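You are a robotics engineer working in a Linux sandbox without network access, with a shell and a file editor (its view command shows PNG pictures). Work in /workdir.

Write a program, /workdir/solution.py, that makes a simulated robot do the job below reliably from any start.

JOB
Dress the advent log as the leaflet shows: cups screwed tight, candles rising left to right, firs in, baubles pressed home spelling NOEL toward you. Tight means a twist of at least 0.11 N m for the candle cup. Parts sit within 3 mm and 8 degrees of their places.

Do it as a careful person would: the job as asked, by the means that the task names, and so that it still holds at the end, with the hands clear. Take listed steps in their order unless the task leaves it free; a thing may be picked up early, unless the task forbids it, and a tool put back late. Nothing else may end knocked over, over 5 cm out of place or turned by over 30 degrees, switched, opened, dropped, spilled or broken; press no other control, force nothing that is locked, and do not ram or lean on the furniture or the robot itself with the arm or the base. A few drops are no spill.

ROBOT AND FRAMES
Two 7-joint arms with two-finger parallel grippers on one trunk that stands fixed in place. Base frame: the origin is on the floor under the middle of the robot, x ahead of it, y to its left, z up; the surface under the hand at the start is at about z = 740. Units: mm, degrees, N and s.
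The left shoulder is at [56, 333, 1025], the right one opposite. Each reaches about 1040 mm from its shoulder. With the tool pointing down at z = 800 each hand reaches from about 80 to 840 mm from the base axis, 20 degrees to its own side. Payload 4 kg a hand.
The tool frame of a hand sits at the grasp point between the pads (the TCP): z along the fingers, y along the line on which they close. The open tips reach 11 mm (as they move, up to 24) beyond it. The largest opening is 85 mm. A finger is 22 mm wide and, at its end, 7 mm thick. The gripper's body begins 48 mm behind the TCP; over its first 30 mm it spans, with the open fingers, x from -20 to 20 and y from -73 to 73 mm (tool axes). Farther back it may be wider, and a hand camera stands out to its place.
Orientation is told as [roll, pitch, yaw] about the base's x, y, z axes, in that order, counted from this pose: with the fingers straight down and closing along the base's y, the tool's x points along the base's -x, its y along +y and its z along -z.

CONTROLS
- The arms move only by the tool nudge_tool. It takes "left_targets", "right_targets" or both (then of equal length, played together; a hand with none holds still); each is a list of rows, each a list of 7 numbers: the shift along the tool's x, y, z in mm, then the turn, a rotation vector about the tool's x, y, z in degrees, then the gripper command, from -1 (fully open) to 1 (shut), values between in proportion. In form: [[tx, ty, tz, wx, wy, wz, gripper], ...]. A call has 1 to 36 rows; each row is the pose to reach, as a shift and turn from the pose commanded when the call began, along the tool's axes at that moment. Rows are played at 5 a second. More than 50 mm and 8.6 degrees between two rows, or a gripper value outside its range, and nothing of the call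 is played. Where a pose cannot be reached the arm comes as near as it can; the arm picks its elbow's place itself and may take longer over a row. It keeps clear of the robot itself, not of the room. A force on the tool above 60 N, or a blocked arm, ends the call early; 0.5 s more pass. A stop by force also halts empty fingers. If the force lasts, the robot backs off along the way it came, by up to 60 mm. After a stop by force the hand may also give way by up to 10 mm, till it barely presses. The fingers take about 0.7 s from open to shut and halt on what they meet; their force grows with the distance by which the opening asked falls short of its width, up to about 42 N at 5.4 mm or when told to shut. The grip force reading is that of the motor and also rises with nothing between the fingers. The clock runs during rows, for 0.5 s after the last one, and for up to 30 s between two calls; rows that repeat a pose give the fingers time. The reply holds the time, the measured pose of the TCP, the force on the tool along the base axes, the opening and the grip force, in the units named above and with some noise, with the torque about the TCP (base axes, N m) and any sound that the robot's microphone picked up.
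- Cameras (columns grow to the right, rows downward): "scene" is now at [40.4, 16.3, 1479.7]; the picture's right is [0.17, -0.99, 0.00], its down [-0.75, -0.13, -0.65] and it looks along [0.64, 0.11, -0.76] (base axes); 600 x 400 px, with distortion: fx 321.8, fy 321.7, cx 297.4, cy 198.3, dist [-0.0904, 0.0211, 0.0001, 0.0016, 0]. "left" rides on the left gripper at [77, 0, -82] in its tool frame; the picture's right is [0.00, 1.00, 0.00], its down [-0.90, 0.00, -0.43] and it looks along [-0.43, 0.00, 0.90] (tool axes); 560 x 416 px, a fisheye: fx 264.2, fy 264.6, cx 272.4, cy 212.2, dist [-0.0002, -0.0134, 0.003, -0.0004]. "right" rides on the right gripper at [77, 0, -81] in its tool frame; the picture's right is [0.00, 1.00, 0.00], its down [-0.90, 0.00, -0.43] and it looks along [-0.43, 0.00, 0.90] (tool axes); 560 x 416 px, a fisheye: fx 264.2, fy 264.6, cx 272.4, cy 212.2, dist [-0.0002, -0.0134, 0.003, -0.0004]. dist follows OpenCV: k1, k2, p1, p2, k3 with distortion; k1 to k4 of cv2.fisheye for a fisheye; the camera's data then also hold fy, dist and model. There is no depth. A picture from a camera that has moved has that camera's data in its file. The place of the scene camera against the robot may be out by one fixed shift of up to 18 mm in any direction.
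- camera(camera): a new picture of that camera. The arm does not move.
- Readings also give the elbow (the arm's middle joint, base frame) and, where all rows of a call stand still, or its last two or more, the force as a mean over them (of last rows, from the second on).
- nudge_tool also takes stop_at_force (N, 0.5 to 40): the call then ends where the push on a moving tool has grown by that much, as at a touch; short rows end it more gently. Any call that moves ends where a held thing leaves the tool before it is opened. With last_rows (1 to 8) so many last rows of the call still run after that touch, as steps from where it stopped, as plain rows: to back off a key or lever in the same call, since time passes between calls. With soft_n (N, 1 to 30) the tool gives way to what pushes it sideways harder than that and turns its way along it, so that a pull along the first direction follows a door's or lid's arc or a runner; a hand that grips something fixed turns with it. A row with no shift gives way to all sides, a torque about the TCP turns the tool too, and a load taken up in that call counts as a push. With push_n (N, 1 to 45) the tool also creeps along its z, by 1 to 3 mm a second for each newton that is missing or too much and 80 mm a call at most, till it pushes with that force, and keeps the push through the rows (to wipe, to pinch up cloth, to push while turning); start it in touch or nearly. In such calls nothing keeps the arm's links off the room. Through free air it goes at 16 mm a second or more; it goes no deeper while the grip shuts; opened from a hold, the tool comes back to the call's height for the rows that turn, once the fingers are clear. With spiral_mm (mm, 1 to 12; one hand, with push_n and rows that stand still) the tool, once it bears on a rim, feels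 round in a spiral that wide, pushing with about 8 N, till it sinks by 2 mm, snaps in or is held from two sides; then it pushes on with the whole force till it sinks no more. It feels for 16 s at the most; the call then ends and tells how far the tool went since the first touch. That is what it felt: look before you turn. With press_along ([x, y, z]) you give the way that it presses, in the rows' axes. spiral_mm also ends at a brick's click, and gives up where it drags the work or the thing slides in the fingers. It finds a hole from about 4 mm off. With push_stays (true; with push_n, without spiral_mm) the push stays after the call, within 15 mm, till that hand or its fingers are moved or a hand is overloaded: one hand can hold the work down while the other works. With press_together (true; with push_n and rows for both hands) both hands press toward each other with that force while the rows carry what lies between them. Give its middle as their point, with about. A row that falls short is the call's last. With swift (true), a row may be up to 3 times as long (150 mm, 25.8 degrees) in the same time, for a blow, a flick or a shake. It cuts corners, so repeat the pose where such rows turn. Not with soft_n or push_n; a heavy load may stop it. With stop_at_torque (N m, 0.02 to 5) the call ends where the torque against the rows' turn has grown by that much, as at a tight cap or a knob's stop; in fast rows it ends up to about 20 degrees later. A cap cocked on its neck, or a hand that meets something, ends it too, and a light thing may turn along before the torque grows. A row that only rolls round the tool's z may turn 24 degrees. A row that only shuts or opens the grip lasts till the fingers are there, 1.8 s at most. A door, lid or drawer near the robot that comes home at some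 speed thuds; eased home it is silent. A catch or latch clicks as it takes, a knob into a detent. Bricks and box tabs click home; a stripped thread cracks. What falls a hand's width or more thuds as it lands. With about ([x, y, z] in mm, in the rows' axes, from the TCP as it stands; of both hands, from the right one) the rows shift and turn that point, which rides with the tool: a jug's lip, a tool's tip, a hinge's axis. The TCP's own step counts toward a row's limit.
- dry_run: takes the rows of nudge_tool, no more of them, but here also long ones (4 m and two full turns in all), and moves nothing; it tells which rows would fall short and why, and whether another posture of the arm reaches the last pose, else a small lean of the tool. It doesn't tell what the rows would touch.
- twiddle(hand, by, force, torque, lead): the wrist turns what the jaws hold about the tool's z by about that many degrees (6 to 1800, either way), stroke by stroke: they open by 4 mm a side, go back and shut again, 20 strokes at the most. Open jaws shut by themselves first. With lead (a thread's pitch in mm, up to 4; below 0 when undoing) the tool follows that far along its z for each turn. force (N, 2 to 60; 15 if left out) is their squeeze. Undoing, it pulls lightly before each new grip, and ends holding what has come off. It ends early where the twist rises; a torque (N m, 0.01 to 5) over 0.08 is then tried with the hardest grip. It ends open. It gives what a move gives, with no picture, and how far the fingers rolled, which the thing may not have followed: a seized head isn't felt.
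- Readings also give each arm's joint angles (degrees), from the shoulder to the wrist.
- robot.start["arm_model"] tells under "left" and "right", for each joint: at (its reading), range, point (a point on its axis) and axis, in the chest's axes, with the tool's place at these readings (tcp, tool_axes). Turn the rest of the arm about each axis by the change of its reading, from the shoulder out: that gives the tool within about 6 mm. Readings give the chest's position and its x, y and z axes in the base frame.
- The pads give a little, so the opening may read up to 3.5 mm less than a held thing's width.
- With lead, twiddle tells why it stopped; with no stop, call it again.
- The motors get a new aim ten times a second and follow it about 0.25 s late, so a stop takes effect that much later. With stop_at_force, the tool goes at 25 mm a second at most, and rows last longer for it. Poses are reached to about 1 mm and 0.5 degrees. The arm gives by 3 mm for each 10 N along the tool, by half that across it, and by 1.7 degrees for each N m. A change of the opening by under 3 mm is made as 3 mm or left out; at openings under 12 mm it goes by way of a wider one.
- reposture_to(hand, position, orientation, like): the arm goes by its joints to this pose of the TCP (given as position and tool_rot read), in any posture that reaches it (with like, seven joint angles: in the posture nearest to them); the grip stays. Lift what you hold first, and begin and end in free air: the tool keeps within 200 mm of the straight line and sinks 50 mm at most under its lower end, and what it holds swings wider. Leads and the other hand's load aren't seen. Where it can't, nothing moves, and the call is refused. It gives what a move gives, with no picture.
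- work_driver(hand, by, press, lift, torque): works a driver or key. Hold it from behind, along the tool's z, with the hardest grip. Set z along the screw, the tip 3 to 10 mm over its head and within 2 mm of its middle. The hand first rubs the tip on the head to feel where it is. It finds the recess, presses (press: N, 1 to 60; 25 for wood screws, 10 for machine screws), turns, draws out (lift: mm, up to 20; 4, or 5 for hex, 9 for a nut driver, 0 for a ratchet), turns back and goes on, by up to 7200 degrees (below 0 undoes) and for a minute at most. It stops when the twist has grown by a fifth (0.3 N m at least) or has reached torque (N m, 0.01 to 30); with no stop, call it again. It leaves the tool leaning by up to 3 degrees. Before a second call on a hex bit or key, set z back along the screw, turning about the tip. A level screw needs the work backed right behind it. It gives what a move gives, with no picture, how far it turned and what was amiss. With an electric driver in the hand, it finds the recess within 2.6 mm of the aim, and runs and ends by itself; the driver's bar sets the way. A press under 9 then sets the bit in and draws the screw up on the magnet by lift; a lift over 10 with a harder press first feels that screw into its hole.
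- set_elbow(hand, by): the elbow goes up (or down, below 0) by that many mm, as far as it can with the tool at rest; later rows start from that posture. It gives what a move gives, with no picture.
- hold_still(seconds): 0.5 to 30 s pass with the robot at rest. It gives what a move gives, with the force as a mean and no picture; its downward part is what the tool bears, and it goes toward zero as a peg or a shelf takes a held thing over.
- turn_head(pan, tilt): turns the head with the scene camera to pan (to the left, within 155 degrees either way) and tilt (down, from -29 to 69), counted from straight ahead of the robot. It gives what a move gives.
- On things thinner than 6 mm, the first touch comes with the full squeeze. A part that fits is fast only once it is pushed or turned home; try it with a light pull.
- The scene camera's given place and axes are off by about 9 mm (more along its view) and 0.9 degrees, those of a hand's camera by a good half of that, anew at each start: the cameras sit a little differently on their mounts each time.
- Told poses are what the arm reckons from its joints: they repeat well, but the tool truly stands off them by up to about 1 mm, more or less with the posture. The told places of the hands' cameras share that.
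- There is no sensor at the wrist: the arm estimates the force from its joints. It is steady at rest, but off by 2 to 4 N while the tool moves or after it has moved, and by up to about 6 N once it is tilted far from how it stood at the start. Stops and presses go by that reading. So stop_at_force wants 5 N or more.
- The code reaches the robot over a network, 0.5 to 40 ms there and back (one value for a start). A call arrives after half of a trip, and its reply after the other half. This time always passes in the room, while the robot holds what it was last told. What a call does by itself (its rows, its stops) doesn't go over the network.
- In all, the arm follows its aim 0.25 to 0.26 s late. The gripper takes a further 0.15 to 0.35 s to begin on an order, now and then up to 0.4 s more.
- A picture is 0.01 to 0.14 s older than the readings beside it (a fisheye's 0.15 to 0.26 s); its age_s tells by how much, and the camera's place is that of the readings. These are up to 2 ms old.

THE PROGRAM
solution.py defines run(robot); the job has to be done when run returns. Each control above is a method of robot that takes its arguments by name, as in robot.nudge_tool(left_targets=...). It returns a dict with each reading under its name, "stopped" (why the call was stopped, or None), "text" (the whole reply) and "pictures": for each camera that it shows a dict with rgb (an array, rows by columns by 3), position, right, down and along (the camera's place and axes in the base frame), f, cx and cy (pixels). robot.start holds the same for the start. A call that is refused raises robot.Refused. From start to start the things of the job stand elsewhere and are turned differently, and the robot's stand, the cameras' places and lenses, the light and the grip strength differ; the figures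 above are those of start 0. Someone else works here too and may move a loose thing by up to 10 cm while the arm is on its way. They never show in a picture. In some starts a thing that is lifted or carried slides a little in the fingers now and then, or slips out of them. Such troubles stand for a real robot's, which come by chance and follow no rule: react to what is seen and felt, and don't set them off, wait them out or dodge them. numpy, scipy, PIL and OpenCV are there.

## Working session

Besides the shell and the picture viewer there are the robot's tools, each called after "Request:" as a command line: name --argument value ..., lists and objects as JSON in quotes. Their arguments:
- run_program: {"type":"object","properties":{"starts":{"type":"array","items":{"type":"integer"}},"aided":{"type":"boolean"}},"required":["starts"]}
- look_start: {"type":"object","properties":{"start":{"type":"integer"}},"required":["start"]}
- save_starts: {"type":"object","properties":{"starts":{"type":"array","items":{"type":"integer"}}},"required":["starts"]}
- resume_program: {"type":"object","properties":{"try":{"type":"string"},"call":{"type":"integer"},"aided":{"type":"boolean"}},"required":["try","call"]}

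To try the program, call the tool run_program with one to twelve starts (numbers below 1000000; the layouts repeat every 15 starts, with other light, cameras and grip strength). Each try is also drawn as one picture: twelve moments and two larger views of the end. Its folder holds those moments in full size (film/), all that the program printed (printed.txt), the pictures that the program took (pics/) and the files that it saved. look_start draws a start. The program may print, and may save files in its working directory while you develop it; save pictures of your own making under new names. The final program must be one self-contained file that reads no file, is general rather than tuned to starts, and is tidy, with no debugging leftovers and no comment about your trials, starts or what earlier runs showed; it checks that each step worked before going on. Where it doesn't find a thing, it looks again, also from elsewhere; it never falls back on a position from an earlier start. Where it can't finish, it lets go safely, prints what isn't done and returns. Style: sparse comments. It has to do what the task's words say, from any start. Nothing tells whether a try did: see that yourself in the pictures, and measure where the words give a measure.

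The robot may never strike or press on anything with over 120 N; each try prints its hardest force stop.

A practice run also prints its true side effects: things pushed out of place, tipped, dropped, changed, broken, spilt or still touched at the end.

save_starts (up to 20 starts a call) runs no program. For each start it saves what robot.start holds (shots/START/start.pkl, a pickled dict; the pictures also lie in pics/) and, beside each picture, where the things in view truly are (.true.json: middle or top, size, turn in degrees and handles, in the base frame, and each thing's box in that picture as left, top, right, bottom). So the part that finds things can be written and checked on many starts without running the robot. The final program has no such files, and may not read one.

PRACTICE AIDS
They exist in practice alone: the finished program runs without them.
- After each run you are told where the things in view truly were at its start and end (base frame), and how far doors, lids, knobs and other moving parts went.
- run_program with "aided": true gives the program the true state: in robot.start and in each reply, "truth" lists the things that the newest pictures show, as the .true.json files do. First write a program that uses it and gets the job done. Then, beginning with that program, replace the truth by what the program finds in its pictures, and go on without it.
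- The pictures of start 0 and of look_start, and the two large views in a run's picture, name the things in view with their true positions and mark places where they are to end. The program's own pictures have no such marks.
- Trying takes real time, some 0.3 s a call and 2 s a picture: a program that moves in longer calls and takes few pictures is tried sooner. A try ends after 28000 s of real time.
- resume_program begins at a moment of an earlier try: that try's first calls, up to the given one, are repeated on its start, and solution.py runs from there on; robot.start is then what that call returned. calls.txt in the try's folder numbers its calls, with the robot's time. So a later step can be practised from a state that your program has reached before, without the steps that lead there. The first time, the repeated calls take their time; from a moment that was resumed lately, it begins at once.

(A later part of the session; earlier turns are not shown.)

```bash
cd /workdir/dev && ls && cat build.sh && wc -l p*.py && ls /workdir; free -m
```

```text
base0.py
build.sh
c1.py
c10.py
c11.py
c2.py
c3.py
c4.py
c5.py
c6.py
c7.py
c8.py
c9.py
cam0.py
d1.py
dbg.py
dv.py
e1.py
e2.py
e3.py
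e4.py
e5.py
e6.py
e7.py
e8.py
ed.py
f1.py
f2.py
f3.py
f4.py
g1.py
g2.py
g3.py
g4.py
g5.py
g6.py
g7.py
h1.py
h2.py
h3.py
holds.py
jl.py
k.py
k.sh
kin0.py
lib.py
mock.py
mont.py
mounts.pkl
n.sh
old1
old2
old3
old5
old6
p1_geo.py
p2_arm.py
p3_view.py
p4_boards.py
p5_things.py
p6_table.py
p7_hand.py
p8_job.py
rp.py
s1.py
s2.py
s3.py
s4.py
sab.py
tr.py
x1.py
y1.npy
y1.py
y2.py
y3.py
y4.py
#!/bin/bash
cd /workdir/dev; cat p[0-9]_*.py "$@" > /workdir/solution.py; python3 -m py_compile /workdir/solution.py && python3 -m pyflakes /workdir/solution.py 2>/dev/null; wc -l /workdir/solution.py
   100 p1_geo.py
   193 p2_arm.py
   135 p3_view.py
   169 p4_boards.py
   529 p5_things.py
   279 p6_table.py
   202 p7_hand.py
   679 p8_job.py
  2286 total
__pycache__
dev
pics
runs
shots
solution.py
start0
v
               total        used        free      shared  buff/cache   available
Mem:            3984         379        3463          13         385        3605
Swap:              0           0           0
```

```bash
cd /workdir/dev && cat p8_job.py
```

```text
# ---------------------------------------------------------------- the job

# Where to try for a hole: x is the way in which a part can have slid between the pads.
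POKES = [(0, 0), (1.5, 0), (-1.5, 0), (0, 1.2), (0, -1.2), (3, 0), (-3, 0), (0, 2.4), (0, -2.4),
         *itertools.product((1.8, -1.8), (1.4, -1.4)), (4.5, 0), (-4.5, 0)]


class Job:
    ATTEMPTS = 5

    def __init__(self, robot):
        self.link, self.table = Link(robot), Table()
        self.left, self.right = self.hands = [Hand(self.link, name, self.table) for name in ('left', 'right')]
        self.views, self.hindrances, self.failed_grips, self.rakings = [], [], [], []
        self.mishap = None

    def other(self, hand):
        return self.left if hand is self.right else self.right

    def use(self, hand):
        self.other(hand).park()
        return hand

    def hand_for(self, thing):
        return self.right if isinstance(thing, (Cup, Candle)) else self.left

    def hand_near(self, thing):
        """The hand whose job a part is, unless the part lies too far over on the other side."""
        hand = self.hand_for(thing)
        over = hand.side * thing.middle[1] < 0 and not hand.reaches(thing.middle + 60 * UP, tool(-hand.side * 100))
        return self.other(hand) if over else hand

    # ---- looking

    def overview(self):
        for hand in self.hands:
            hand.park()
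        self.views = [hand.look() for hand in self.hands]
        return self.views

    def survey(self):
        self.table.read(self.overview())

    def find_log(self):
        self.overview()
        for views in self.vantages(vec(600, 0, TABLE)):
            self.table.find_boards(views)
            if self.table.log:
                return self.calibrate([(20, 15, 290), (55, 10, 230), (90, 15, 210), (35, 30, 220)])
        raise Trouble('the log is not in sight')

    def calibrate(self, angles):
        for hand in self.hands:
            self.use(hand).calibrate(angles)

    def follow(self, hand, view, board, spot):
        """Looks for a board in a hand's picture; returns how far a spot of it had moved."""
        before = board.place(spot)
        if self.table.track(board, view, spot) is None:
            self.table.find_boards([view, self.other(hand).look()])
            self.table.track(board, view, spot)
        return norm(board.place(spot) - before)

    def measure(self, thing, views):
        if not thing.find_again(views, self.table.around(thing)):
            raise Trouble(f'the {thing.name} is no longer where it was seen')

    def vantages(self, near):
        """The pictures of the survey, then closer ones of one region of the table after the other."""
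        yield self.views
        regions = [vec(x, y, TABLE) for x in (400, 660) for y in (-340, -110, 110, 340)]
        for spot in sorted(regions, key=lambda spot: norm(spot - near)):
            hand = self.use(self.left if spot[1] > 0 else self.right)
            yield [hand.peer(spot, -hand.side * 50, -5, 300)]

    def find(self, model):
        """A loose part like the model, and close pictures of it; after a mishap, the part nearest to that."""
        table, tried = self.table, []
        near = self.hand_for(model).shoulder if self.mishap is None else self.mishap
        for views in self.vantages(near):
            guesses = table.like(model)
            if self.mishap is not None or not guesses:
                guesses = guesses + table.strays(views, model)
            for thing in sorted(guesses, key=lambda thing: norm(thing.middle - near))[:5]:
                if all(norm((thing.middle - old)[:2]) > 25 for old in tried):
                    tried.append(thing.middle)
                    table.forget(thing)
                    table.things.append(thing)
                    with contextlib.suppress(Trouble):
                        return thing, self.study(thing)
                    table.forget(thing)
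        raise Trouble(f'no {model.name} for this place is in sight')

    def study(self, thing):
        """Measures a loose part from close by, however it lies; returns the pictures that it took."""
        hand, table = self.use(self.hand_near(thing)), self.table
        if thing.holder:
            yaw = azimuth(thing.front) + (140 if isinstance(thing, Candle) else 190)
            views = [hand.peer(thing.point(thing.length - 28), yaw, 24, 88 + thing.length)]
            if thing.holder == PickRack.name:
                table.track(table.pick_rack, views[0])
            if thing.find_again(views, table.around(thing)):
                return views
            thing.sink(0).holder = None
        views = [hand.peer(thing.middle, -hand.side * 40, -18, 170)]
        if isinstance(thing, Bauble):
            thing.foot = thing.foot + (table.floor()[cell_of(thing.middle)] + thing.RADIUS - thing.middle[2]) * UP
            self.measure(thing, views)
            thing.find_pin(views + self.views)
        else:
            self.examine(hand, thing, views)
        table.find_clutter(self.views + views)
        return views

    def examine(self, hand, thing, views):
        """Works out how a stray cup, candle or fir lies, from a picture from above and three from the sides."""
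        others = self.table.solids([thing])
        centre = thing.centre_in(views, thing.point(10), others)
        views += [hand.peer(centre + 15 * UP, -hand.side * yaw, 22, 190) for yaw in (100, 25, -45)]
        if not thing.search(views, thing.centre_in(views, centre, others), self.table.around(thing)):
            raise Trouble(f'that is no {thing.name}')
        thing.rest_on(self.table.floor()[cell_of(thing.middle)])
        if isinstance(thing, Candle):
            thing.R = stance(thing.axis, vec(-0.1, 0, 1))
        if isinstance(thing, Cup):
            if thing.axis @ (UP if abs(thing.axis[2]) > 0.5 else hand.shoulder - thing.middle) < 0:
                thing.flip()
            ends = [view for view in views if unit(view.origin - thing.middle) @ thing.axis > 0.55]
            if not thing.hollow(ends or [hand.peer(thing.middle, azimuth(thing.axis) + 180, 30, 160)]):
                thing.flip()

    # ---- gripping

    def first_clear(self, hand, thing, poses, give=0.0, opening=None):
        """The first of the poses that the hand reaches, and can come down to without touching anything else."""
        heights, poses = self.table.heights([thing]), hand.within_arm(poses, give)
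        for margin in (5, 3, 1):
            grown = ndimage.maximum_filter(heights, margin)
            for p, R in poses:
                if hand.headroom(p, R, opening or thing.span(p, R) + thing.SPARE, grown) > 1.2:
                    return p, R
        return None

    def good_grip(self, hand, thing, grips):
        """The first grip that is within reach and clear, and has not failed twice."""
        fresh = [grip for grip in hand.within_arm(grips, thing.GIVE)
                 if sum(alike(grip, old, 4, 6) for old in self.failed_grips) < 2]
        return self.first_clear(hand, thing, fresh)

    def pick(self, hand, thing, grips, views):
        """Hovers over a part, measures it again from there, and lifts it by the first good one of its grips."""
        for _ in range(3):
            grip = self.good_grip(self.use(hand), thing, grips())
            if grip is None:
                raise Trouble(f'the {thing.name} cannot be gripped where it is')
            try:
                hand.opening = thing.span(*grip) + thing.SPARE
                hand.go(hand.over(*grip, 62), grip[1])
                if thing.span(*grip) != Fir.width:
                    self.measure(thing, [hand.look(), *views])
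                near = [pose for pose in hand.within_arm(grips(), thing.GIVE) if alike(pose, grip, 11, 9)]
                pose = self.first_clear(hand, thing, near)
                if pose:
                    return hand.lift(thing, *pose)
            except Trouble:
                self.failed_grips.append(grip)
                raise
        raise Trouble(f'the {thing.name} does not stay where it was seen')

    def take(self, thing, views):
        """Picks a part up so that it can be set upright, and returns the hand; if it lies badly it is laid anew."""
        for _ in range(6):
            hand = self.hand_near(thing) if isinstance(thing, Fir) else self.hand_for(thing)
            if self.good_grip(hand, thing, thing.grips()):
                self.pick(hand, thing, thing.grips, views)
                return hand
            self.set_aside(thing, views)
            views = self.study(thing)
        raise Trouble(f'the {thing.name} cannot be laid so that it can be taken')

    def set_aside(self, thing, views, avoid=False):
        near = self.hand_near(thing)
        for hand in (near, self.other(near)):
            if self.good_grip(hand, thing, thing.loose_grips()):
                self.pick(hand, thing, thing.loose_grips, views)
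                return self.put_down(hand, avoid)
        self.rake(self.use(near), thing)

    def rake(self, hand, thing):
        """Drags a part that cannot be gripped toward open ground, under the shut fingertips."""
        def promise(yaw):
            topples = isinstance(thing, Fir) * abs(heading(yaw) @ thing.front)
            futile = sum(norm(thing.middle - old) < 8 and abs(wrap(yaw - way)) < 50 for old, way in self.rakings)
            return np.mean([room[cell_of(body + far * heading(yaw))] for far in (15, 35)]) + 15 * topples - 30 * futile

        heights, body = self.table.heights([thing]), thing.body()
        room = np.minimum(room_around(abs(heights - body[:, 2].min()) > 5), 40)
        touch = thing.middle if isinstance(thing, Bauble) else thing.point(thing.BALANCE * thing.length)
        p = at_height(touch, body[:, 2].max() + tip_reach(0))
        for yaw in sorted(range(0, 360, 20), key=promise, reverse=True):
            for R in (tool(yaw + back, lean) for lean in (0, 15, -15) for back in (0, 180)):
                start = p - tip_reach(0) * (UP + R[:, 2])
                way = [(start + far * heading(yaw), R) for far in (0, 18, 36)]
                if all(hand.reaches(*pose) and hand.headroom(*pose, 0, heights) > 0 for pose in way):
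                    self.rakings.append((thing.middle, yaw))
                    hand.opening = 0.0
                    hand.go(start + 12 * UP, R)
                    hand.shift((touch[2] - body[:, 2].max() - 20) * UP, step=2.0, stop_at_force=6, rest=0)
                    hand.shift(-1.5 * UP, rest=0)
                    hand.shift(36 * heading(yaw), step=4.0, stop_at_force=20, rest=0)
                    hand.shift(45 * UP)
                    thing.foot = thing.foot + 20 * heading(yaw)
                    return
        raise Trouble(f'the {thing.name} cannot be got at where it is')

    def put_down(self, hand, avoid=False):
        """Sets the held part on a free place, if it lies with its top outward; the other hand's goes to the middle."""
        thing, rest, owner = hand.carried(), hand.resting(), self.hand_for(hand.held)
        spot = self.table.free_spot(vec(425, hand.side * 335) if hand is owner else vec(370, 0), 65, avoid)
        first = yaw_of(hand.aim[1]) if rest[2, 2] > 0.9 else owner.side * 90 - azimuth(rest[:, 2])
        body, foot = ((points - thing.middle) @ thing.R for points in (thing.body(), thing.foot))
        turns = [turn([0, 0, yaw]) @ R for R in (rest, tool(0) @ hand.hold[1]) for yaw in by_nearness(first)]
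        poses = [hand.placing(spot + R @ foot + (gap - (body @ R[2]).min()) * UP, R) for gap in (2, 8) for R in turns]
        pose = self.first_clear(hand, thing, poses, opening=hand.gap + 12)
        if pose is None:
            raise Trouble(f'there is no way to put the {thing.name} down')
        p, R = pose
        hand.go(p + 14 * UP, R, rest=0)
        hand.check_grip()
        hand.move(p - 8 * UP, step=2.0, stop_at_force=6, rest=0)
        thing.holder = None
        self.table.things.append(hand.carried())
        hand.let_go(12)

    def hand_over(self, giver):
        """Passes a fir that is held by its edges to the other hand, which takes it by its faces."""
        taker = self.other(giver)
        upper = -np.sign(giver.hold[1][2, 0])
        for x, slope, yaw in itertools.product((400, 450, 350, 500), (45, 35, 55), (0, 180)):
            tip, foot = turn([taker.side * (slope - 90), 0, 0]), vec(x, -25 * taker.side, 935)
            give = giver.placing(foot, tip @ turn([0, 0, -90 * taker.side * upper]))
            p, R = foot + 72 * tip[:, 2], tip @ tool(yaw)
            if giver.reaches(*give) and taker.reaches(p, R) and taker.reaches(p - 60 * R[:, 2], R):
                break
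        else:
            raise Trouble('the fir cannot be passed to the other hand')
        giver.go(*give)
        taker.opening = Fir.width + Fir.SPARE + 6
        taker.go(p - 60 * R[:, 2], R)
        giver.check_grip()
        fir = giver.carried()
        taker.grasp(fir, fir.point(72), R)
        giver.let_go()
        return self.use(taker)

    # ---- the log

    def bring_log(self):
        table = self.table
        for _ in range(8):
            self.survey()
            between = np.mean([board.pose[1] for board in table.boards[1:]] or [0])
            route = table.log_route(vec(490, np.clip(between, -40, 60)))
            if norm(route[-1, :2] - table.log.pose[:2]) < 30 and abs(wrap(table.log.yaw + 90)) < 3:
                return
            swept = np.min([Log(*pose).clearance(GRID) for pose in route], 0)
            swept = np.minimum(swept, Log(*route[-1]).clearance(GRID) - 14)
            for thing in [t for t in table.things if not t.holder and swept[cell_of(t.body())].min() < 16]:
                tries = sum(norm(thing.middle - old) < 15 for old in self.hindrances)
                self.hindrances.append(thing.middle)
                if tries < 3:
                    doubtful = tries or isinstance(thing, Bauble) or self.mishap is not None
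                    self.set_aside(thing, self.study(thing) if doubtful else [], swept < 12)
            for hand in self.hands:
                hand.park()
            self.drag_log(route)
        raise Trouble('the log does not come to its place')

    def plan_drag(self, route):
        """A pinch of an outer stud for each hand, and how many poses of the route the two can follow."""
        def ways(hand, stud):
            found = []
            for yaw, lean in itertools.product(range(0, 360, 20), (8, -8, 20, -20)):
                poses, roll = [], None
                for pose in route:
                    poses.append(Log(*pose).pinch(stud, yaw, lean))
                    q = hand.posture(*poses[-1])
                    if q is None or (roll is not None and abs(q[6] - roll) > 70):
                        poses.pop()
                        break
                    roll = q[6]
                found.append(((stud, yaw, lean), [hand.balls(*pose, 24) for pose in poses]))
            return [way for way in found if len(way[1]) > 1 and hand.reaches(*hover(hand, way[0]))]
< truncated lines 296-363 >
...pose(hand, seat, turns)
            hand.go(hand.within_reach(p + (seat.depth + 32) * UP, R), R)
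            hand.check_grip()
            view = hand.look()
            if self.follow(hand, view, seat.board, seat.spot) < 6:
                break
        self.check_hold(hand, view, seat)

    def check_hold(self, hand, view, seat):
        thing = hand.carried()
        if isinstance(thing, Bauble):
            thing.refit(view, hand.pose()[1])
        if seat.board is self.table.log and isinstance(thing, (Candle, Bauble)):
            if thing.read_front([view]) < thing.LEGIBLE and isinstance(thing, Bauble):
                raise Trouble('the letter has turned out of sight')
        hand.attach(thing)

    def poke(self, hand, seat, pose, offset):
        """Lowers the held part beside the middle of its seat; returns how far above its place it comes to rest."""
        def level():
            return hand.carried().foot[2] - seat.foot[2]

        p, R = pose
        swings = isinstance(hand.held, Bauble)
        start = p + turn([0, 0, yaw_of(R)]) @ vec(*offset, 0) + (seat.depth + 3.5) * UP
        above = at_height(start, max(start[2], hand.aim[0][2]))
        if hand.play([(above, R), (start, R)], step=4.0, stop_at_force=9):
            hand.settle(start, R, 0.6)
            hand.move(at_height(hand.aim[0], p[2] - (0 if swings else 8)), step=1.2 if swings else 2.0,
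                      stop_at_force=6, rest=0)
        if level() > 2.5 and not (swings and level() > seat.depth - 2.5):
            hand.press(10)
        hand.check_grip()
        return level()

    def insert(self, hand, seat, turns):
        """Puts the held part into its seat; unless it goes straight in, the hand feels for the rim and the hole."""
        self.offer(hand, seat, turns)
        pose = self.seated_pose(hand, seat, turns)
        if abs(self.poke(hand, seat, pose, (0, 0))) < 2.5:
            return
        hand.rise_to(hand.aim[0][2] + seat.depth + 6)
        hand.slipped(self.poke(hand, seat, pose, (0, 5)) - seat.depth)
        pose = self.seated_pose(hand, seat, turns)
        for offset in POKES:
            hand.rise_to(max(hand.aim[0][2], pose[0][2] + seat.depth) + 4)
            if self.poke(hand, seat, pose, offset) < 0.4 * seat.depth:
                return
        raise Trouble(f'the {hand.held.name} does not go in')

    def leave(self, hand, seat):
        thing = hand.carried()
        thing.foot, thing.R, thing.holder = seat.foot, stance(UP, thing.front), seat.board.name
        hand.let_go()
        return thing.sink(seat.depth)

    def frontward(self):
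        """Orientations of a part on the log, from facing the front to facing away."""
        return [turn([0, 0, aside]) @ facing(self.table.log) for aside in by_nearness(0)]

    def twist(self, hand, thing, angle):
        """Turns a standing part about its axis, by as much of the angle as there is room for."""
        top, opening = thing.point(thing.length - 13), thing.width + 11
        heights = ndimage.maximum_filter(self.table.heights([thing]), 3)
        for sweep, lean in itertools.product((angle, angle / 2, angle / 4), (0, 15)):
            for start in by_nearness(-sweep / 2):
                poses = [(top, tool(yaw, lean)) for yaw in np.linspace(start, start + sweep, 2 + int(abs(sweep) / 8))]
                if all(hand.headroom(*pose, opening, heights) > 2 and hand.reaches(*pose) for pose in poses):
                    hand.opening = opening
                    hand.go(hand.within_reach(top + 45 * UP, poses[0][1]), poses[0][1])
                    hand.close_on(*poses[0], thing.width)
                    hand.play(poses[1:], rest=2)
                    hand.let_go()
                    return thing.rotate(turn([0, 0, sweep]), thing.foot)
        raise Trouble(f'there is no room to turn the {thing.name}')

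    def face_on(self, hand, thing, yaw):
        return hand.peer(thing.point(thing.length - 25), yaw + 180, 28, 150)

    def turn_to_front(self, hand, thing, yaw, within, view):
        """Twists a standing part where it is, till its letter or numeral is seen to face a way."""
        for _ in range(12):
            off = wrap(azimuth(thing.front) - yaw) if thing.read_front([view]) > thing.LEGIBLE else 95.0
            if abs(off) < within:
                return view
            self.twist(hand, thing, -off)
            view = self.face_on(hand, thing, yaw)
            self.measure(thing, [view])
        raise Trouble(f'the front of the {thing.name} is not found')

    # ---- the parts

    def fit_cup(self, seat, index):
        model = Cup(seat.board.place(seat.spot))
        cups = self.table.like(model)
        if cups and self.mishap is None:
            hand = self.take(min(cups, key=lambda cup: norm(cup.middle - self.right.shoulder)), [])
        else:
            hand = self.take(*self.find(model))
        self.insert(hand, seat, lambda: map(hand.upright, by_nearness(-30)))
        p, R = at_height(hand.carried().foot, seat.foot[2] + 27.5), tool(yaw_of(hand.aim[1]))
        hand.held = None
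        if hand.off(p, R) > 1.5:
            hand.open_to(44)
            hand.move(p, R)
        self.screw(hand)
        hand.let_go(4)
        model.foot, model.holder = seat.board.place(seat.spot), seat.board.name
        return model

    def screw(self, hand):
        """Turns a cup down till it is tight; one that binds long before it can be down is started again."""
        total = 0.0
        for _ in range(8):
            turned, tight = hand.twiddle(1440, 0.2)
            total += turned
            if tight and total > 600:
                return
            if tight:
                hand.twiddle(-total - 60, 0.4)
                total = 0.0
            elif total > 3000:
                break
        raise Trouble('the cup does not get tight')

    def fit_candle(self, seat, index):
        hand = self.take(*self.find(Candle(seat.foot, length=Candle.LENGTHS[index])))
        self.insert(hand, seat, self.frontward)
        hand.press(8)
        return self.leave(hand, seat)

    def fit_fir(self, seat, index):
        def turns():
            both = [facing(seat.board), turn([0, 0, 180]) @ facing(seat.board)]
            return sorted(both, key=lambda R: abs(wrap(yaw_of(R @ hand.hold[1].T) - (90 if index else -90))))

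        hand = self.take(*self.find(Fir(seat.foot)))
        if hand.width != Fir.width:
            hand = self.hand_over(hand)
        self.insert(hand, seat, turns)
        hand.press(14)
        return self.leave(hand, seat)

    def stand_in_rack(self, hand):
        """Stands a bauble that was taken lying in a free hole of the rack."""
        table = self.table
        if not table.pick_rack:
            raise Trouble('the rack is not in sight')
        heights = ndimage.maximum_filter(table.heights(), 5)
        seats = [Seat(table.pick_rack, hole, 0, 14) for hole in PickRack.holes]
        free = [seat for seat in seats if all(norm((t.foot - seat.foot)[:2]) > 30 for t in table.things)]
        for yaw, seat in itertools.product(by_nearness(90), free):
            pose = hand.placing(seat.foot, hand.upright(yaw))
            if hand.reaches(*pose) and hand.headroom(*pose, 56, heights) > 5:
                self.insert(hand, seat, lambda: map(hand.upright, by_nearness(yaw)))
                return table.things.append(self.leave(hand, seat))
        raise Trouble('no hole of the rack can be reached')

    def push_home(self, hand, ball):
        """Presses on a bauble with the shut fingertips, harder each time, till it snaps in."""
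        poses = [(ball.point(ball.length + 24), tool(yaw)) for yaw in by_nearness(0)]
        pose = self.first_clear(hand, ball, poses, 8, opening=5)
        if pose is None:
            raise Trouble('there is no room to press the bauble home')
        snaps, hand.opening = self.link.snaps, 0.0
        hand.go(pose[0] + 14 * UP, pose[1])
        hand.shift(-22 * UP, step=2.0, stop_at_force=6, rest=0)
        for force in (25, 36, 45, 45):
            if self.link.snaps == snaps:
                hand.press(force)
        hand.shift(40 * UP, step=14.0)

    def start_bauble(self, hand, seat):
        """Sets a bauble's pin half way in and trues up the letter, which cannot be turned once it is home."""
        half = Seat(seat.board, seat.spot, 0, seat.depth - 6)
        for _ in range(2):
            self.insert(hand, half, lambda: [facing(seat.board)])
            self.check_hold(hand, hand.look(), half)
            foot = hand.carried().foot
            if foot[2] < seat.board.top - 3:
                hand.move(*hand.placing(foot, facing(seat.board)))
                return hand.shift(-16 * UP, step=2.0, stop_at_force=6, rest=0)
        raise Trouble('the bauble does not go in')

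    def pull_out(self, ball, seat):
        """Draws a bauble out of the log, while the other hand holds the nearer end of the log down."""
        log = seat.board
        helper = self.left if ball.foot[1] > log.pose[1] else self.right
        hand, corner = self.other(helper), log.place((np.sign(seat.spot[0]) * 166, -38), log.top + 14)
        leans = [tool(log.yaw + 90 - helper.side * yaw, lean) for yaw, lean in ((90, 40), (70, 40), (-90, -40))]
        hold = self.first_clear(helper, ball, [(corner - 24 * R[:, 2], R) for R in leans], opening=5)
        grip = self.first_clear(hand, ball, ball.grips())
        if hold is None or grip is None:
            raise Trouble('the letter is askew, and there is no room to draw the bauble out')
        self.use(helper).opening = 0.0
        helper.go(*hold)
        helper.shift(-16 * UP, step=2.0, stop_at_force=6, rest=0)
        helper.press(40, push_stays=True)
        hand.opening = ball.width + ball.SPARE
        hand.go(hand.within_reach(grip[0] + 36 * UP, grip[1]), grip[1])
        hand.grasp(ball, *grip)
        hand.shift(40 * UP, step=3.0)
        helper.shift(30 * UP)

    def fit_bauble(self, seat, index):
        hand, table = self.left, self.table
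        ball, views = self.find(Bauble(seat.foot, 'NOEL'[index]))
        if norm(ball.foot - seat.foot) < 10 and ball.holder:
            self.push_home(hand, ball)
            table.forget(ball)
            return ball
        if not ball.holder:
            self.stand_in_rack(self.take(ball, views))
            views = [self.face_on(hand, ball, 190)]
            self.measure(ball, views)
        self.turn_to_front(hand, ball, 190, 25, views[0])
        self.take(ball, [])
        snaps = self.link.snaps
        self.start_bauble(hand, seat)
        for force in (20, 32):
            if self.link.snaps == snaps:
                hand.press(force)
        self.leave(hand, seat)
        if self.link.snaps == snaps:
            self.push_home(hand, ball)
        return ball

    def inspect(self, thing, seat):
        """Looks that a part stands in its seat, with its letter or numeral to the front."""
        hand, found = self.use(self.hand_for(thing)), False
        for aside in (0, 30, -30):
            if aside > 0:
                self.table.find_boards(self.overview())
                self.table.follow_candles(self.views)
            view = self.face_on(hand, thing, seat.board.yaw - 90 + aside)
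            self.table.track(seat.board, view, seat.spot)
            thing.foot, yaw = seat.foot, seat.board.yaw - 90
            if thing.find_again([view], self.table.around(thing)) and norm(thing.foot - seat.foot) < 4.5:
                if isinstance(thing, Candle):
                    self.turn_to_front(hand, thing, yaw, 4.5, view)
                thing.foot, found = seat.foot, True
                if not isinstance(thing, Bauble) or abs(wrap(azimuth(thing.front) - yaw)) < 6.5:
                    return
        if found:
            self.pull_out(thing, seat)
            raise Trouble('the letter stood askew')
        self.table.forget(thing)
        self.mishap = seat.foot
        raise Trouble(f'the {thing.name} does not stand in its place')

    def dress(self, name, index):
        table = self.table
        seat = table.log.seat(name, index)
        if name == 'candle' and ('cup', index) not in table.fitted:
            raise Trouble('its cup is missing')
        if (name, index) not in table.fitted:
            self.survey()
            fit = {'cup': self.fit_cup, 'candle': self.fit_candle, 'fir': self.fit_fir, 'bauble': self.fit_bauble}[name]
            thing = fit(seat, index)
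            table.fitted[name, index], self.mishap = thing, None
        if name != 'cup':
            self.inspect(table.fitted[name, index], seat)

    # ---- the order of things

    def recover(self):
        """Frees the hands after a mishap; what one of them still holds is set down."""
        for hand in self.hands:
            hand.aim = hand.pose()
            if hand.held or hand.aim[0][2] < 860:
                self.mishap = hand.aim[0]
        for hand in sorted(self.hands, key=lambda hand: bool(hand.held)):
            with contextlib.suppress(Trouble):
                if hand.held:
                    hand.shift(30 * UP, step=10.0, rest=2)
                    hand.check_grip()
                    self.put_down(hand)
                    self.mishap = hand.aim[0]
            with contextlib.suppress(Trouble):
                if hand.held and hand.holds():
                    hand.shift(-300 * UP, step=5.0, stop_at_force=7)
                if hand.gap < 80:
                    hand.let_go(12)
                hand.held = None
                hand.park()

    def attempt(self, title, step, *arguments):
        for _ in range(self.ATTEMPTS):
            try:
                step(*arguments)
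                return True
            except (Trouble, ValueError, cv2.error) as trouble:
                print(f'{title}: {trouble}')
                self.recover()
        return False

    def dress_all(self, name, order):
        """Does one step of the leaflet; a part that fails gets a second turn after the others."""
        failed = [index for index in order if not self.attempt(f'{name} {index + 1}', self.dress, name, index)]
        return [f'{name} {index + 1}' for index in failed
                if not self.attempt(f'{name} {index + 1}', self.dress, name, index)]

    def run(self):
        undone = ['everything']
        if self.attempt('finding the log', self.find_log) and self.attempt('placing the log', self.bring_log):
            self.attempt('looking at the log', self.calibrate, [(-25, 0, 150), (45, 5, 260), (125, 0, 160)])
            steps = [('candle', (3, 2, 1, 0)), ('fir', (1, 0)), ('bauble', (3, 2, 1, 0))]
            undone = self.dress_all('cup', range(4))
            for step in steps:
                self.dress_all(*step)
            undone += [title for step in steps for title in self.dress_all(*step)]
        self.attempt('clearing the hands', self.overview)
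        print(f'Not done: {", ".join(undone)}' if undone else 'The log is dressed.')


def run(robot):
    Job(robot).run()
```

```bash
cd /workdir/dev && ./build.sh dbg.py && cat dbg.py | head -120; cat k.py; sed -n 294,366p p8_job.py; cat /workdir/runs/*023*/*65*/printed.txt 2>/dev/null | head; ls /workdir/runs | tail -20
```

```text
2364 /workdir/solution.py


# ================================================================ development hooks
import functools, pickle, time, traceback, os
np.set_printoptions(precision=1, suppress=True, linewidth=200)
NAMES = {'cup': 'candle cup', 'candle': 'advent candle', 'fir': 'flat fir', 'bauble': 'letter bauble', 'log': 'birch log', 'pick rack': 'pick rack'}
DBG = {'n': 0, 'link': None, 'job': None}
def note(*a):
    with open('notes.txt', 'a') as nf: print('[%d %.0fs]' % (DBG['n'], DBG['link'].state['time']), *a, file=nf)
def true_of(name, near):
    ts = [t for t in DBG['link'].state.get('truth') or [] if t['name'] == NAMES[name]]
    return min(ts, key=lambda t: norm(vec(*t['centre'])[:len(near)] - near)) if ts else None
def versus(th):
    c = th.point(th.length / 2); t = true_of(th.name, c)
    if not t: return ''
    return 'err %s tilt %.0f/%d yaw %.0f/%d' % (c - t['centre'], th.tilt, t['tilt'], wrap(azimuth(th.front) + 90), t['yaw'])
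_call = Link.call
def call(self, control, **k):
    DBG['link'] = self
    r = _call(self, control, **k); DBG['n'] += 1
    with open('joints.txt', 'a') as jf: jf.write('%d %s %s\n' % (DBG['n'], control, ' '.join(str(vec(*r[h + k2]).round()) for h in ('left', 'right') for k2 in ('_position', '_joint angles', '_wrist_force') if h + k2 in r)))
    extra = [x.strip() for x in r['text'].split('\n') if any(w in x for w in ('heard', 'went since', 'rolled', 'strokes', 'stopped'))]
    if control in ("twiddle",) or (extra and not ('changed by as much' in r['text'] and len(extra) == 1)):
        h = k.get('hand') or ('left' if 'left_targets' in k else 'right')
        note('   ', control, k.get('push_n', ''), vec(*r[h + '_position']), '|'.join(x[:95] for x in extra))
    return r
Link.call = call
def hook(cls, name, before=None, after=None):
    f = getattr(cls, name)
    @functools.wraps(f)
    def g(self, *a, **k):
        if before: before(self, *a, **k)
        r = f(self, *a, **k)
        if after: after(self, r, *a, **k)
        return r
    setattr(cls, name, g)
def logerr(b):
    t = true_of(b.name, b.pose[:2]); return '%s err %s' % (b.pose, vec(*(b.pose[:2] - t['centre'][:2]), wrap(b.yaw - t['yaw']))) if t else b.pose
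def checkpoint(s, name, *a):
    note('==', name)
    pickle.dump({'mounts': [h.mount for h in s.hands], 'fitted': list(s.table.fitted), 'log': s.table.log and s.table.log.pose, 'n': DBG['n']}, open('ck_%s.pkl' % name.replace(' ', '_'), 'wb'))
hook(Job, 'attempt', lambda s, name, *a: DBG['link'] and checkpoint(s, name))
hook(Hand, 'calibrate', after=lambda s, r, a: note('mount', s.name, np.round(s.mount, 2).tolist(), logerr(s.table.log)))
hook(Job, 'survey', after=lambda s, r: note('survey', logerr(s.table.log), ' '.join(getattr(t, 'letter', t.name[:3]) + (str(int(t.length)) if t.name == 'candle' else '') + ('*' if t.holder else '') for t in s.table.things)))
hook(Hand, 'grasp', lambda s, th, p, R: note('take', th.name, getattr(th, 'letter', ''), p, round(yaw_of(R)), versus(th), 'm %.2f' % th.match))
def keep(name, **k):
    pickle.dump(k, open('d_%s_%d.pkl' % (name, DBG['n']), 'wb'))
def lite(th):
    return dict(name=th.name, foot=th.foot.copy(), R=th.R.copy(), length=th.length, letter=getattr(th, 'letter', ''), holder=th.holder)
hook(Job, 'check_hold', lambda s, h, *a: DBG.update(was=h.carried().foot.copy(), wasv=versus(h.carried())), lambda s, r, h, *a: note('hold1', DBG['wasv'], '-> tool', (h.carried().foot - DBG['was']) @ h.aim[1]))
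proud = lambda h, seat: h.carried().foot[2] - seat.foot[2]
hook(Job, 'poke', after=lambda s, r, h, seat, pose, off: note('poke', off, '%.1f' % r, logerr(seat.board) if off == (0, 0) else ''))
hook(Job, 'rake', lambda s, h, th: note('rake', th.name, th.middle))
hook(Job, 'pull_out', lambda s, *a: note('pull out'))
hook(Job, 'leave', lambda s, h, seat: note('leave %.1f' % proud(h, seat), 'gap', h.gap))
hook(Job, 'twist', lambda s, h, th, a: note('twist', th.name, round(a)))
hook(Job, 'push_home', lambda s, h, th: note('push home'))
hook(Job, 'hand_over', lambda s, h: note('hand over'))
hook(Job, 'put_down', lambda s, h, *a: note('put down', h.held.name), lambda s, r, h, *a: note('laid', s.table.things[-1].middle, versus(s.table.things[-1])))
hook(Job, 'inspect', after=lambda s, r, th, seat: note('inspected', th.name, versus(th), 'm %.2f' % th.match))
hook(Thing, 'search', lambda s, views, c, hidden: keep('search', thing=lite(s), origins=[v.origin for v in views], axes=[v.axes for v in views], centre=c, hidden=[h if isinstance(h, np.ndarray) else (type(h).__name__, h.pose) for h in hidden], truth=true_of(s.name, c)), lambda s, r, *a: note('search', s.name, r, s.middle, versus(s), 'm %.2f c %.2f' % (s.match, s.cover)))
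hook(Cup, 'hollow', None, lambda s, r, v: note('hollow', r, versus(s)))
for K in (Thing, Bauble):
    hook(K, 'find_again', after=lambda s, r, *a: r or note('not found', s.name, s.middle, versus(s), 'm %.2f c %.2f r %.2f' % (s.match, s.cover, s.roundness)))
hook(Job, 'plan_drag', after=lambda s, r, route: note('drag', r, len(route), route[r[1] - 1]))
hook(Job, 'release_log', lambda s: note('slid', [h.read('wrist_force') for h in s.hands], [h.gap for h in s.hands]))
hook(Thing, 'read_front', after=lambda s, r, v: note('read', s.label()[1], '%.2f' % r, versus(s).split('tilt')[-1]))
_print = print
def print(*a, **k):
    if 'file' in k: return _print(*a, **k)
    if DBG['link']: note('!!', *a)
    DBG['said'] = DBG.get('said', 0) + 1
    if DBG['said'] < 5 or str(a[0]).startswith(('Not', 'The', 'CRASH')): _print(str(a[0])[:110], *a[1:])
_run = run
def run(robot):
    try: _run(robot)
    except Exception: print('CRASH', ' | '.join(l.strip() for l in traceback.format_exc().split('\n')[-7:])[-600:])
    note('end')
import sys,re
run=sys.argv[1]; a,b=(int(x) for x in sys.argv[2:4]) if len(sys.argv)>3 else (0,99999)
pat=sys.argv[4] if len(sys.argv)>4 else 'SABO|!!|pull out'
out=[];seen={}
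for l in open(f'/workdir/runs/{run}/notes.txt'):
    m=re.match(r'\[(\d+) \d+s\] (.*)',l)
    if not m or not a<=int(m[1])<=b or not re.search(pat,l): continue
    t=m[2]
    for x,y in (('SABOTAGE drop','DROP'),('SABOTAGE ',''),(' is no longer where it was seen',' GONE'),(' has left the fingers',' LEFT'),(' cannot be gripped where it is',' NOGRIP'),('tilt ','t'),('yaw ','y'),(' for this place is in sight',' SEEN'),('!! ',''),('the ','')): t=t.replace(x,y)
    if 'is missing' in t or t.endswith('LEFT') and out and 'DROP' in out[-1][1]: continue
    t=re.sub(r'(?<![\d.])-?\d+\.\d*(?=[ \]])',lambda m:m[0] if re.match(r'0\.\d\d',m[0]) else str(round(float(m[0]))),t); t=re.sub(' +',' ',t).replace('[ ','[').replace(' ]',']')[:100]
    key=re.sub(r'^\w+ \d: ','',t)
    if out and out[-1][3]==key: out[-1][2]+=1
    else: out.append([m[1],t,1,key])
print(' | '.join(f'{n} {t}'+(f' x{c}' if c>1 else '') for n,t,c,_ in out))
                found.append(((stud, yaw, lean), [hand.balls(*pose, 24) for pose in poses]))
            return [way for way in found if len(way[1]) > 1 and hand.reaches(*hover(hand, way[0]))]

        def hover(hand, pinch):
            p, R = self.table.log.pinch(*pinch)
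            return hand.within_reach(p + 60 * UP, R), R

        best = (0, None, 0)
        for studs in itertools.permutations((Log.studs[0], Log.studs[3])):
            uncrossed = [np.subtract(*Log(*pose).place(studs)[:, 1]) > -45 for pose in route]
            for (left, a), (right, b) in itertools.product(*map(ways, self.hands, studs)):
                room = np.minimum.accumulate([apart(*pair) * ok for *pair, ok in zip(a, b, uncrossed)] + [-1.0])
                count = int(np.argmax(room < 4))
                score = count + min(room[count - 1], 45) / 15 - (abs(left[2]) + abs(right[2])) / 20
                best = max(best, (score, (left, right), count), key=lambda entry: entry[0])
        if best[2] < min(len(route), 4):
            raise Trouble('the studs of the log are out of reach')
        return best[1:]

    def drag_log(self, route):
        """Slides the log by its outer studs, as far along the route as the arms go."""
        log = self.table.log
        pinches, count = self.plan_drag(route)
        for hand, pinch in zip(self.hands, pinches):
            p, R = log.pinch(*pinch)
            hand.opening = 26
            hand.go(hand.within_reach(p + 60 * UP, R), R)
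            if self.follow(hand, hand.look(), log, pinch[0]) > 12:
                return self.release_log()
            p, R = log.pinch(*pinch)
            hand.move(p + 16 * UP, R, rest=0)
            hand.close_on(p, R, 5.5)
        route = route[:count] + log.pose - route[0]
        route = np.array([np.interp(np.arange(0, count - 0.9, 0.5), range(count), column) for column in route.T]).T
        for first in range(0, len(route), 30):
            spins = [(turn([0, 0, pose[2] - log.yaw]), at_height(pose, 0)) for pose in route[first:first + 30]]
            ways = [[(to + spin @ (hand.aim[0] - at_height(log.pose, 0)), spin @ hand.aim[1]) for spin, to in spins]
                    for hand in self.hands]
            rows = {f'{hand.name}_targets': hand.rows(way) for hand, way in zip(self.hands, ways)}
            stopped = self.link.call('nudge_tool', **rows)['stopped']
            for hand, way in zip(self.hands, ways):
                hand.aim = hand.pose() if stopped else way[-1]
            reached = np.argmin([norm(p - self.left.aim[0]) for p, _ in ways[0]]) if stopped else len(spins) - 1
            self.table.move_board(log, route[first + reached])
            if stopped:
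                break
        self.release_log()

    def release_log(self):
        for hand in self.hands:
            if hand.gap < 15:
                hand.open_to(24)
        for hand in self.hands:
            if hand.aim[0][2] < Log.top + 60:
                hand.move(hand.within_reach(hand.aim[0] + 45 * UP, hand.aim[1]), rest=0)

    # ---- putting parts into their seats

    def seated_pose(self, hand, seat, turns):
        heights = self.table.heights()
        for R in turns():
            pose = hand.placing(seat.foot, R)
            if hand.reaches(*pose) and hand.headroom(*pose, hand.gap + 8, heights) > 0:
                return pose
        raise Trouble(f'the {hand.held.name} cannot be brought to its place')

    def offer(self, hand, seat, turns):
        """Carries the held part to over its seat, and measures where the seat is and how the part is held."""
        for _ in range(3):
            p, R = self.seated_pose(hand, seat, turns)
            hand.go(hand.within_reach(p + (seat.depth + 32) * UP, R), R)
            hand.check_grip()
            view = hand.look()
021_start54
022_start48
022_start51
022_start52
022_start56
022_start57
022_start58
022_start59
023_start60
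023_start61
023_start62
023_start63
023_start64
023_start65
023_start66
023_start67
023_start68
023_start69
023_start70
023_start71
```

Request:
run_program --starts '[65,66]' --aided true

```text
start 65: the program ran to its end; ended at 1984 s after 785 calls; force stops 0; side effects: none; picture: runs/024_start65/film.png
truly, at the start (base frame, mm): birch log middle [702.0, -83.0, 768.0], turned 104.0 degrees; advent candle middle [707.0, -401.0, 775.0], turned -80.0 degrees; advent candle middle [759.0, -327.0, 783.0], turned -80.0 degrees; advent candle middle [696.0, -338.0, 790.0], turned -80.0 degrees; advent candle middle [770.0, -390.0, 798.0], turned -80.0 degrees; flat fir middle [752.0, 251.0, 794.0], turned -91.0 degrees; flat fir middle [751.0, 171.0, 794.0], turned -91.0 degrees; candle cup middle [551.0, -186.0, 754.0], turned 163.0 degrees; letter bauble middle [669.0, 177.0, 779.0], turned -91.0 degrees; candle cup middle [422.0, -327.0, 754.0], turned 60.0 degrees; letter bauble middle [472.0, 312.0, 757.0], turned 94.0 degrees; candle cup middle [545.0, -293.0, 754.0], turned -106.0 degrees; letter bauble middle [626.0, 303.0, 763.0], turned 125.0 degrees; candle cup middle [606.0, -353.0, 754.0], turned -103.0 degrees; letter bauble middle [485.0, 131.0, 757.0], turned 108.0 degrees; pick rack middle [669.0, 212.0, 750.0], turned -91.0 degrees
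truly, at the end (base frame, mm): birch log middle [476.0, -60.0, 768.0], turned -92.0 degrees; advent candle middle [510.0, 37.0, 830.0], turned -91.0 degrees; advent candle middle [507.0, -28.0, 838.0], turned -88.0 degrees; advent candle middle [505.0, -94.0, 845.0], turned -89.0 degrees; advent candle middle [502.0, -160.0, 853.0], turned -92.0 degrees; flat fir middle [471.0, -212.0, 819.0], turned 88.0 degrees; flat fir middle [481.0, 92.0, 819.0], turned -92.0 degrees; candle cup middle [510.0, 38.0, 799.0], turned 165.0 degrees; letter bauble middle [450.0, 40.0, 805.0], turned -89.0 degrees; candle cup middle [507.0, -28.0, 799.0], turned 63.0 degrees; letter bauble middle [447.0, -26.0, 805.0], turned -89.0 degrees; candle cup middle [505.0, -94.0, 799.0], turned -105.0 degrees; letter bauble middle [445.0, -92.0, 805.0], turned -89.0 degrees; candle cup middle [503.0, -160.0, 799.0], turned -102.0 degrees; letter bauble middle [443.0, -158.0, 805.0], turned -92.0 degrees; tree topper middle [555.0, 620.0, 781.0], turned -90.0 degrees
bauble 3: the bauble is no longer where it was seen
The log is dressed.

start 66: the program ran to its end; ended at 2002 s after 822 calls; force stops 0; side effects: none; picture: runs/024_start66/film.png
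truly, at the start (base frame, mm): birch log middle [675.0, -79.0, 768.0], turned 117.0 degrees; advent candle middle [720.0, -424.0, 775.0], turned -90.0 degrees; advent candle middle [784.0, -360.0, 783.0], turned -90.0 degrees; advent candle middle [720.0, -360.0, 790.0], turned -90.0 degrees; advent candle middle [784.0, -424.0, 798.0], turned -90.0 degrees; flat fir middle [765.0, 254.0, 794.0], turned -90.0 degrees; flat fir middle [765.0, 174.0, 794.0], turned -90.0 degrees; candle cup middle [425.0, -304.0, 754.0], turned -111.0 degrees; letter bauble middle [683.0, 180.0, 779.0], turned -90.0 degrees; candle cup middle [463.0, -362.0, 754.0], turned -50.0 degrees; letter bauble middle [538.0, 359.0, 757.0], turned 38.0 degrees; candle cup middle [536.0, -310.0, 754.0], turned -164.0 degrees; letter bauble middle [719.0, 315.0, 763.0], turned 117.0 degrees; candle cup middle [638.0, -397.0, 754.0], turned -36.0 degrees; letter bauble middle [382.0, 124.0, 757.0], turned 156.0 degrees; pick rack middle [683.0, 215.0, 750.0], turned -90.0 degrees
truly, at the end (base frame, mm): birch log middle [474.0, -60.0, 768.0], turned -92.0 degrees; advent candle middle [508.0, 38.0, 830.0], turned -93.0 degrees; advent candle middle [505.0, -28.0, 838.0], turned -92.0 degrees; advent candle middle [502.0, -94.0, 845.0], turned -93.0 degrees; advent candle middle [500.0, -160.0, 853.0], turned -94.0 degrees; flat fir middle [468.0, -212.0, 819.0], turned 88.0 degrees; flat fir middle [480.0, 91.0, 819.0], turned -92.0 degrees; candle cup middle [507.0, 38.0, 799.0], turned -110.0 degrees; letter bauble middle [448.0, 40.0, 805.0], turned -93.0 degrees; candle cup middle [505.0, -28.0, 799.0], turned -48.0 degrees; letter bauble middle [445.0, -26.0, 805.0], turned -92.0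 degrees; candle cup middle [502.0, -94.0, 799.0], turned -165.0 degrees; letter bauble middle [442.0, -92.0, 805.0], turned -92.0 degrees; candle cup middle [500.0, -160.0, 799.0], turned -35.0 degrees; letter bauble middle [440.0, -158.0, 805.0], turned -93.0 degrees; tree topper middle [555.0, 620.0, 781.0], turned -90.0 degrees
The log is dressed.
```

```bash
cd /workdir/runs/023_start65; cat printed.txt; ls | head; wc -l calls.txt; sed -n 1,6p calls.txt | cut -c1-260; ls pics | wc -l; grep -c . calls.txt
```

```text
placing the log: the cup is no longer where it was seen
fir 2: the fir does not go in
bauble 2: the bauble does not go in
The log is dressed.
calls.txt
film
film.png
pics
printed.txt
solution.py
1282 calls.txt
1 2.5 s set_elbow
2 7.3 s nudge_tool
3 12.0 s nudge_tool
4 13.4 s nudge_tool
5 15.1 s reposture_to
6 16.5 s set_elbow
370
1282
```

```bash
cd /workdir/dev; python3 k.py 024_start65 0 9999 'poke|!!|hold1' | cut -c1-3500; echo; python3 k.py 024_start66 0 9999 'poke|!!' | cut -c1-2500
```

```text
234 hold1 err [0 -1 1] t0/0 y-91/162 -> tool [0 0 0] | 238 poke (0, 0) 0 [477 -62 -92] err [1 -1 0] | 257 hold1 err [1 -1 0] t0/0 y-90/60 -> tool [0 0 0] | 260 poke (0, 0) 0 [476 -62 -92] err [0 -2 0] | 279 hold1 err [1 -1 1] t0/2 y-90/-106 -> tool [0 0 0] | 282 poke (0, 0) 1 [476 -61 -92] err [0 -1 0] | 306 hold1 err [0 0 0] t1/1 y-90/-103 -> tool [0 0 0] | 309 poke (0, 0) 0 [475 -60 -92] err [-1 0 0] | 335 hold1 err [1 -1 1] t0/0 y-92/-101 -> tool [0 0 0] | 339 poke (0, 0) 0 [476 -61 -92] err [0 -1 0] | 368 hold1 err [1 -1 0] t0/0 y-92/-92 -> tool [0 0 0] | 371 poke (0, 0) 0 [477 -61 -92] err [1 -1 0] | 401 hold1 err [1 -1 0] t0/1 y-92/-99 -> tool [0 0 0] | 405 poke (0, 0) 0 [477 -61 -92] err [1 -1 0] | 431 hold1 err [0 -1 0] t0/0 y-92/-86 -> tool [0 0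 0] | 434 poke (0, 0) 0 [478 -61 -92] err [2 -1 0] | 458 hold1 err [0 0 0] t0/0 y88/88 -> tool [0 0 0] | 461 poke (0, 0) 0 [476 -59 -92] err [0 1 0] | 485 hold1 err [0 1 6] t0/0 y-92/-92 -> tool [0 0 0] | 490 poke (0, 0) 11 [475 -60 -92] err [-1 0 0] | 497 poke (0, 5) 12  | 504 poke (0, 0) 11 [475 -60 -92] err [-1 0 0] | 509 poke (1.5, 0) 11  | 516 poke (-1.5, 0) 11  | 522 poke (0, 1.2) -1  | 546 hold1 err [0 1 1] t0/1 y-90/-89 -> tool [0 0 0] | 548 poke (0, 0) 1 [668 212 -91] err [0 0 0] | 562 hold1 err [0 0 0] t0/0 y-92/-93 -> tool [0 0 0] | 566 poke (0, 0) 0 [475 -60 -92] err [-1 0 0] | 567 hold1 err [0 0 1] t0/0 y-92/-92 -> tool [0 0 0] | 595 bauble 3: bauble GONE | 611 hold1 err [0 0 0] t0/1 y-90/-150 -> tool [0 0 0] | 615 poke (0, 0) 1 [668 213 -90] err [0 1 0] | 663 hold1 err [1 0 0] t0/0 y-91/-90 -> tool [0 0 0] | 667 poke (0, 0) -1 [476 -59 -92] err [0 1 0] | 668 hold1 err [0 1 0] t0/1 y-92/-89 -> tool [0 0 0] | 693 hold1 err [0 1 0] t0/1 y-89/-90 -> tool [-1 0 0] | 695 poke (0, 0) 0 [668 214 -91] err [0 1 0] | 710 hold1 err [-1 0 0] t0/0 y-92/-91 -> tool [0 0 0] | 714 poke (0, 0) 0 [477 -59 -92] err [1 1 0] | 715 hold1 err [0 1 0] t0/1 y-92/-90 -> tool [0 0 0] | 739 hold1 err [0 0 0] t0/1 y-91/-91 -> tool [0 0 0] | 742 poke (0, 0) -1 [477 -60 -92] err [1 0 0] | 743 hold1 err [0 0 0] t0/1 y-91/-90 -> tool [-1 0 0] | 785 The log is dressed.

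212 poke (0, 0) 0 [473 -59 -92] err [0 0 0] | 235 poke (0, 0) 0 [472 -60 -92] err [-1 0 0] | 258 poke (0, 0) 0 [473 -60 -92] err [0 0 0] | 280 poke (0, 0) 0 [472 -60 -92] err [-1 0 0] | 305 poke (0, 0) 0 [473 -60 -92] err [0 0 0] x2 | 363 poke (0, 0) 0 [474 -60 -92] err [0 0 0] x2 | 421 poke (0, 0) 2 [473 -60 -92] err [0 0 0] | 449 poke (0, 0) 12 [473 -62 -92] err [0 -2 0] | 456 poke (0, 5) 12  | 463 poke (0, 0) 12 [473 -62 -92] err [0 -2 0] | 470 poke (1.5, 0) 12  | 475 poke (-1.5, 0) 12  | 482 poke (0, 1.2) 12  | 488 poke (0, -1.2) 12  | 493 poke (3, 0) 12  | 500 poke (-3, 0) 12  | 507 poke (0, 2.4) 12  | 514 poke (0, -2.4) 12  | 521 poke (1.8, 1.4) 12  | 528 poke (1.8, -1.4) 12  | 532 poke (-1.8, 1.4) -1  | 560 poke (0, 0) 14 [683 214 -90] err [0 -1 0] | 565 poke (0, 5) 14  | 570 poke (0, 0) 0 [683 214 -90] err [0 -1 0] | 588 poke (0, 0) -1 [473 -60 -92] err [-1 0 0] | 631 poke (0, 0) 0 [683 213 -90] err [0 -1 0] | 650 poke (0, 0) 0 [474 -60 -92] err [0 0 0] | 698 poke (0, 0) 0 [683 213 -90] err [-1 -1 0] | 738 poke (0, 0) 0 [474 -60 -92] err [0 0 0] x2 | 822 The log is dressed.
```

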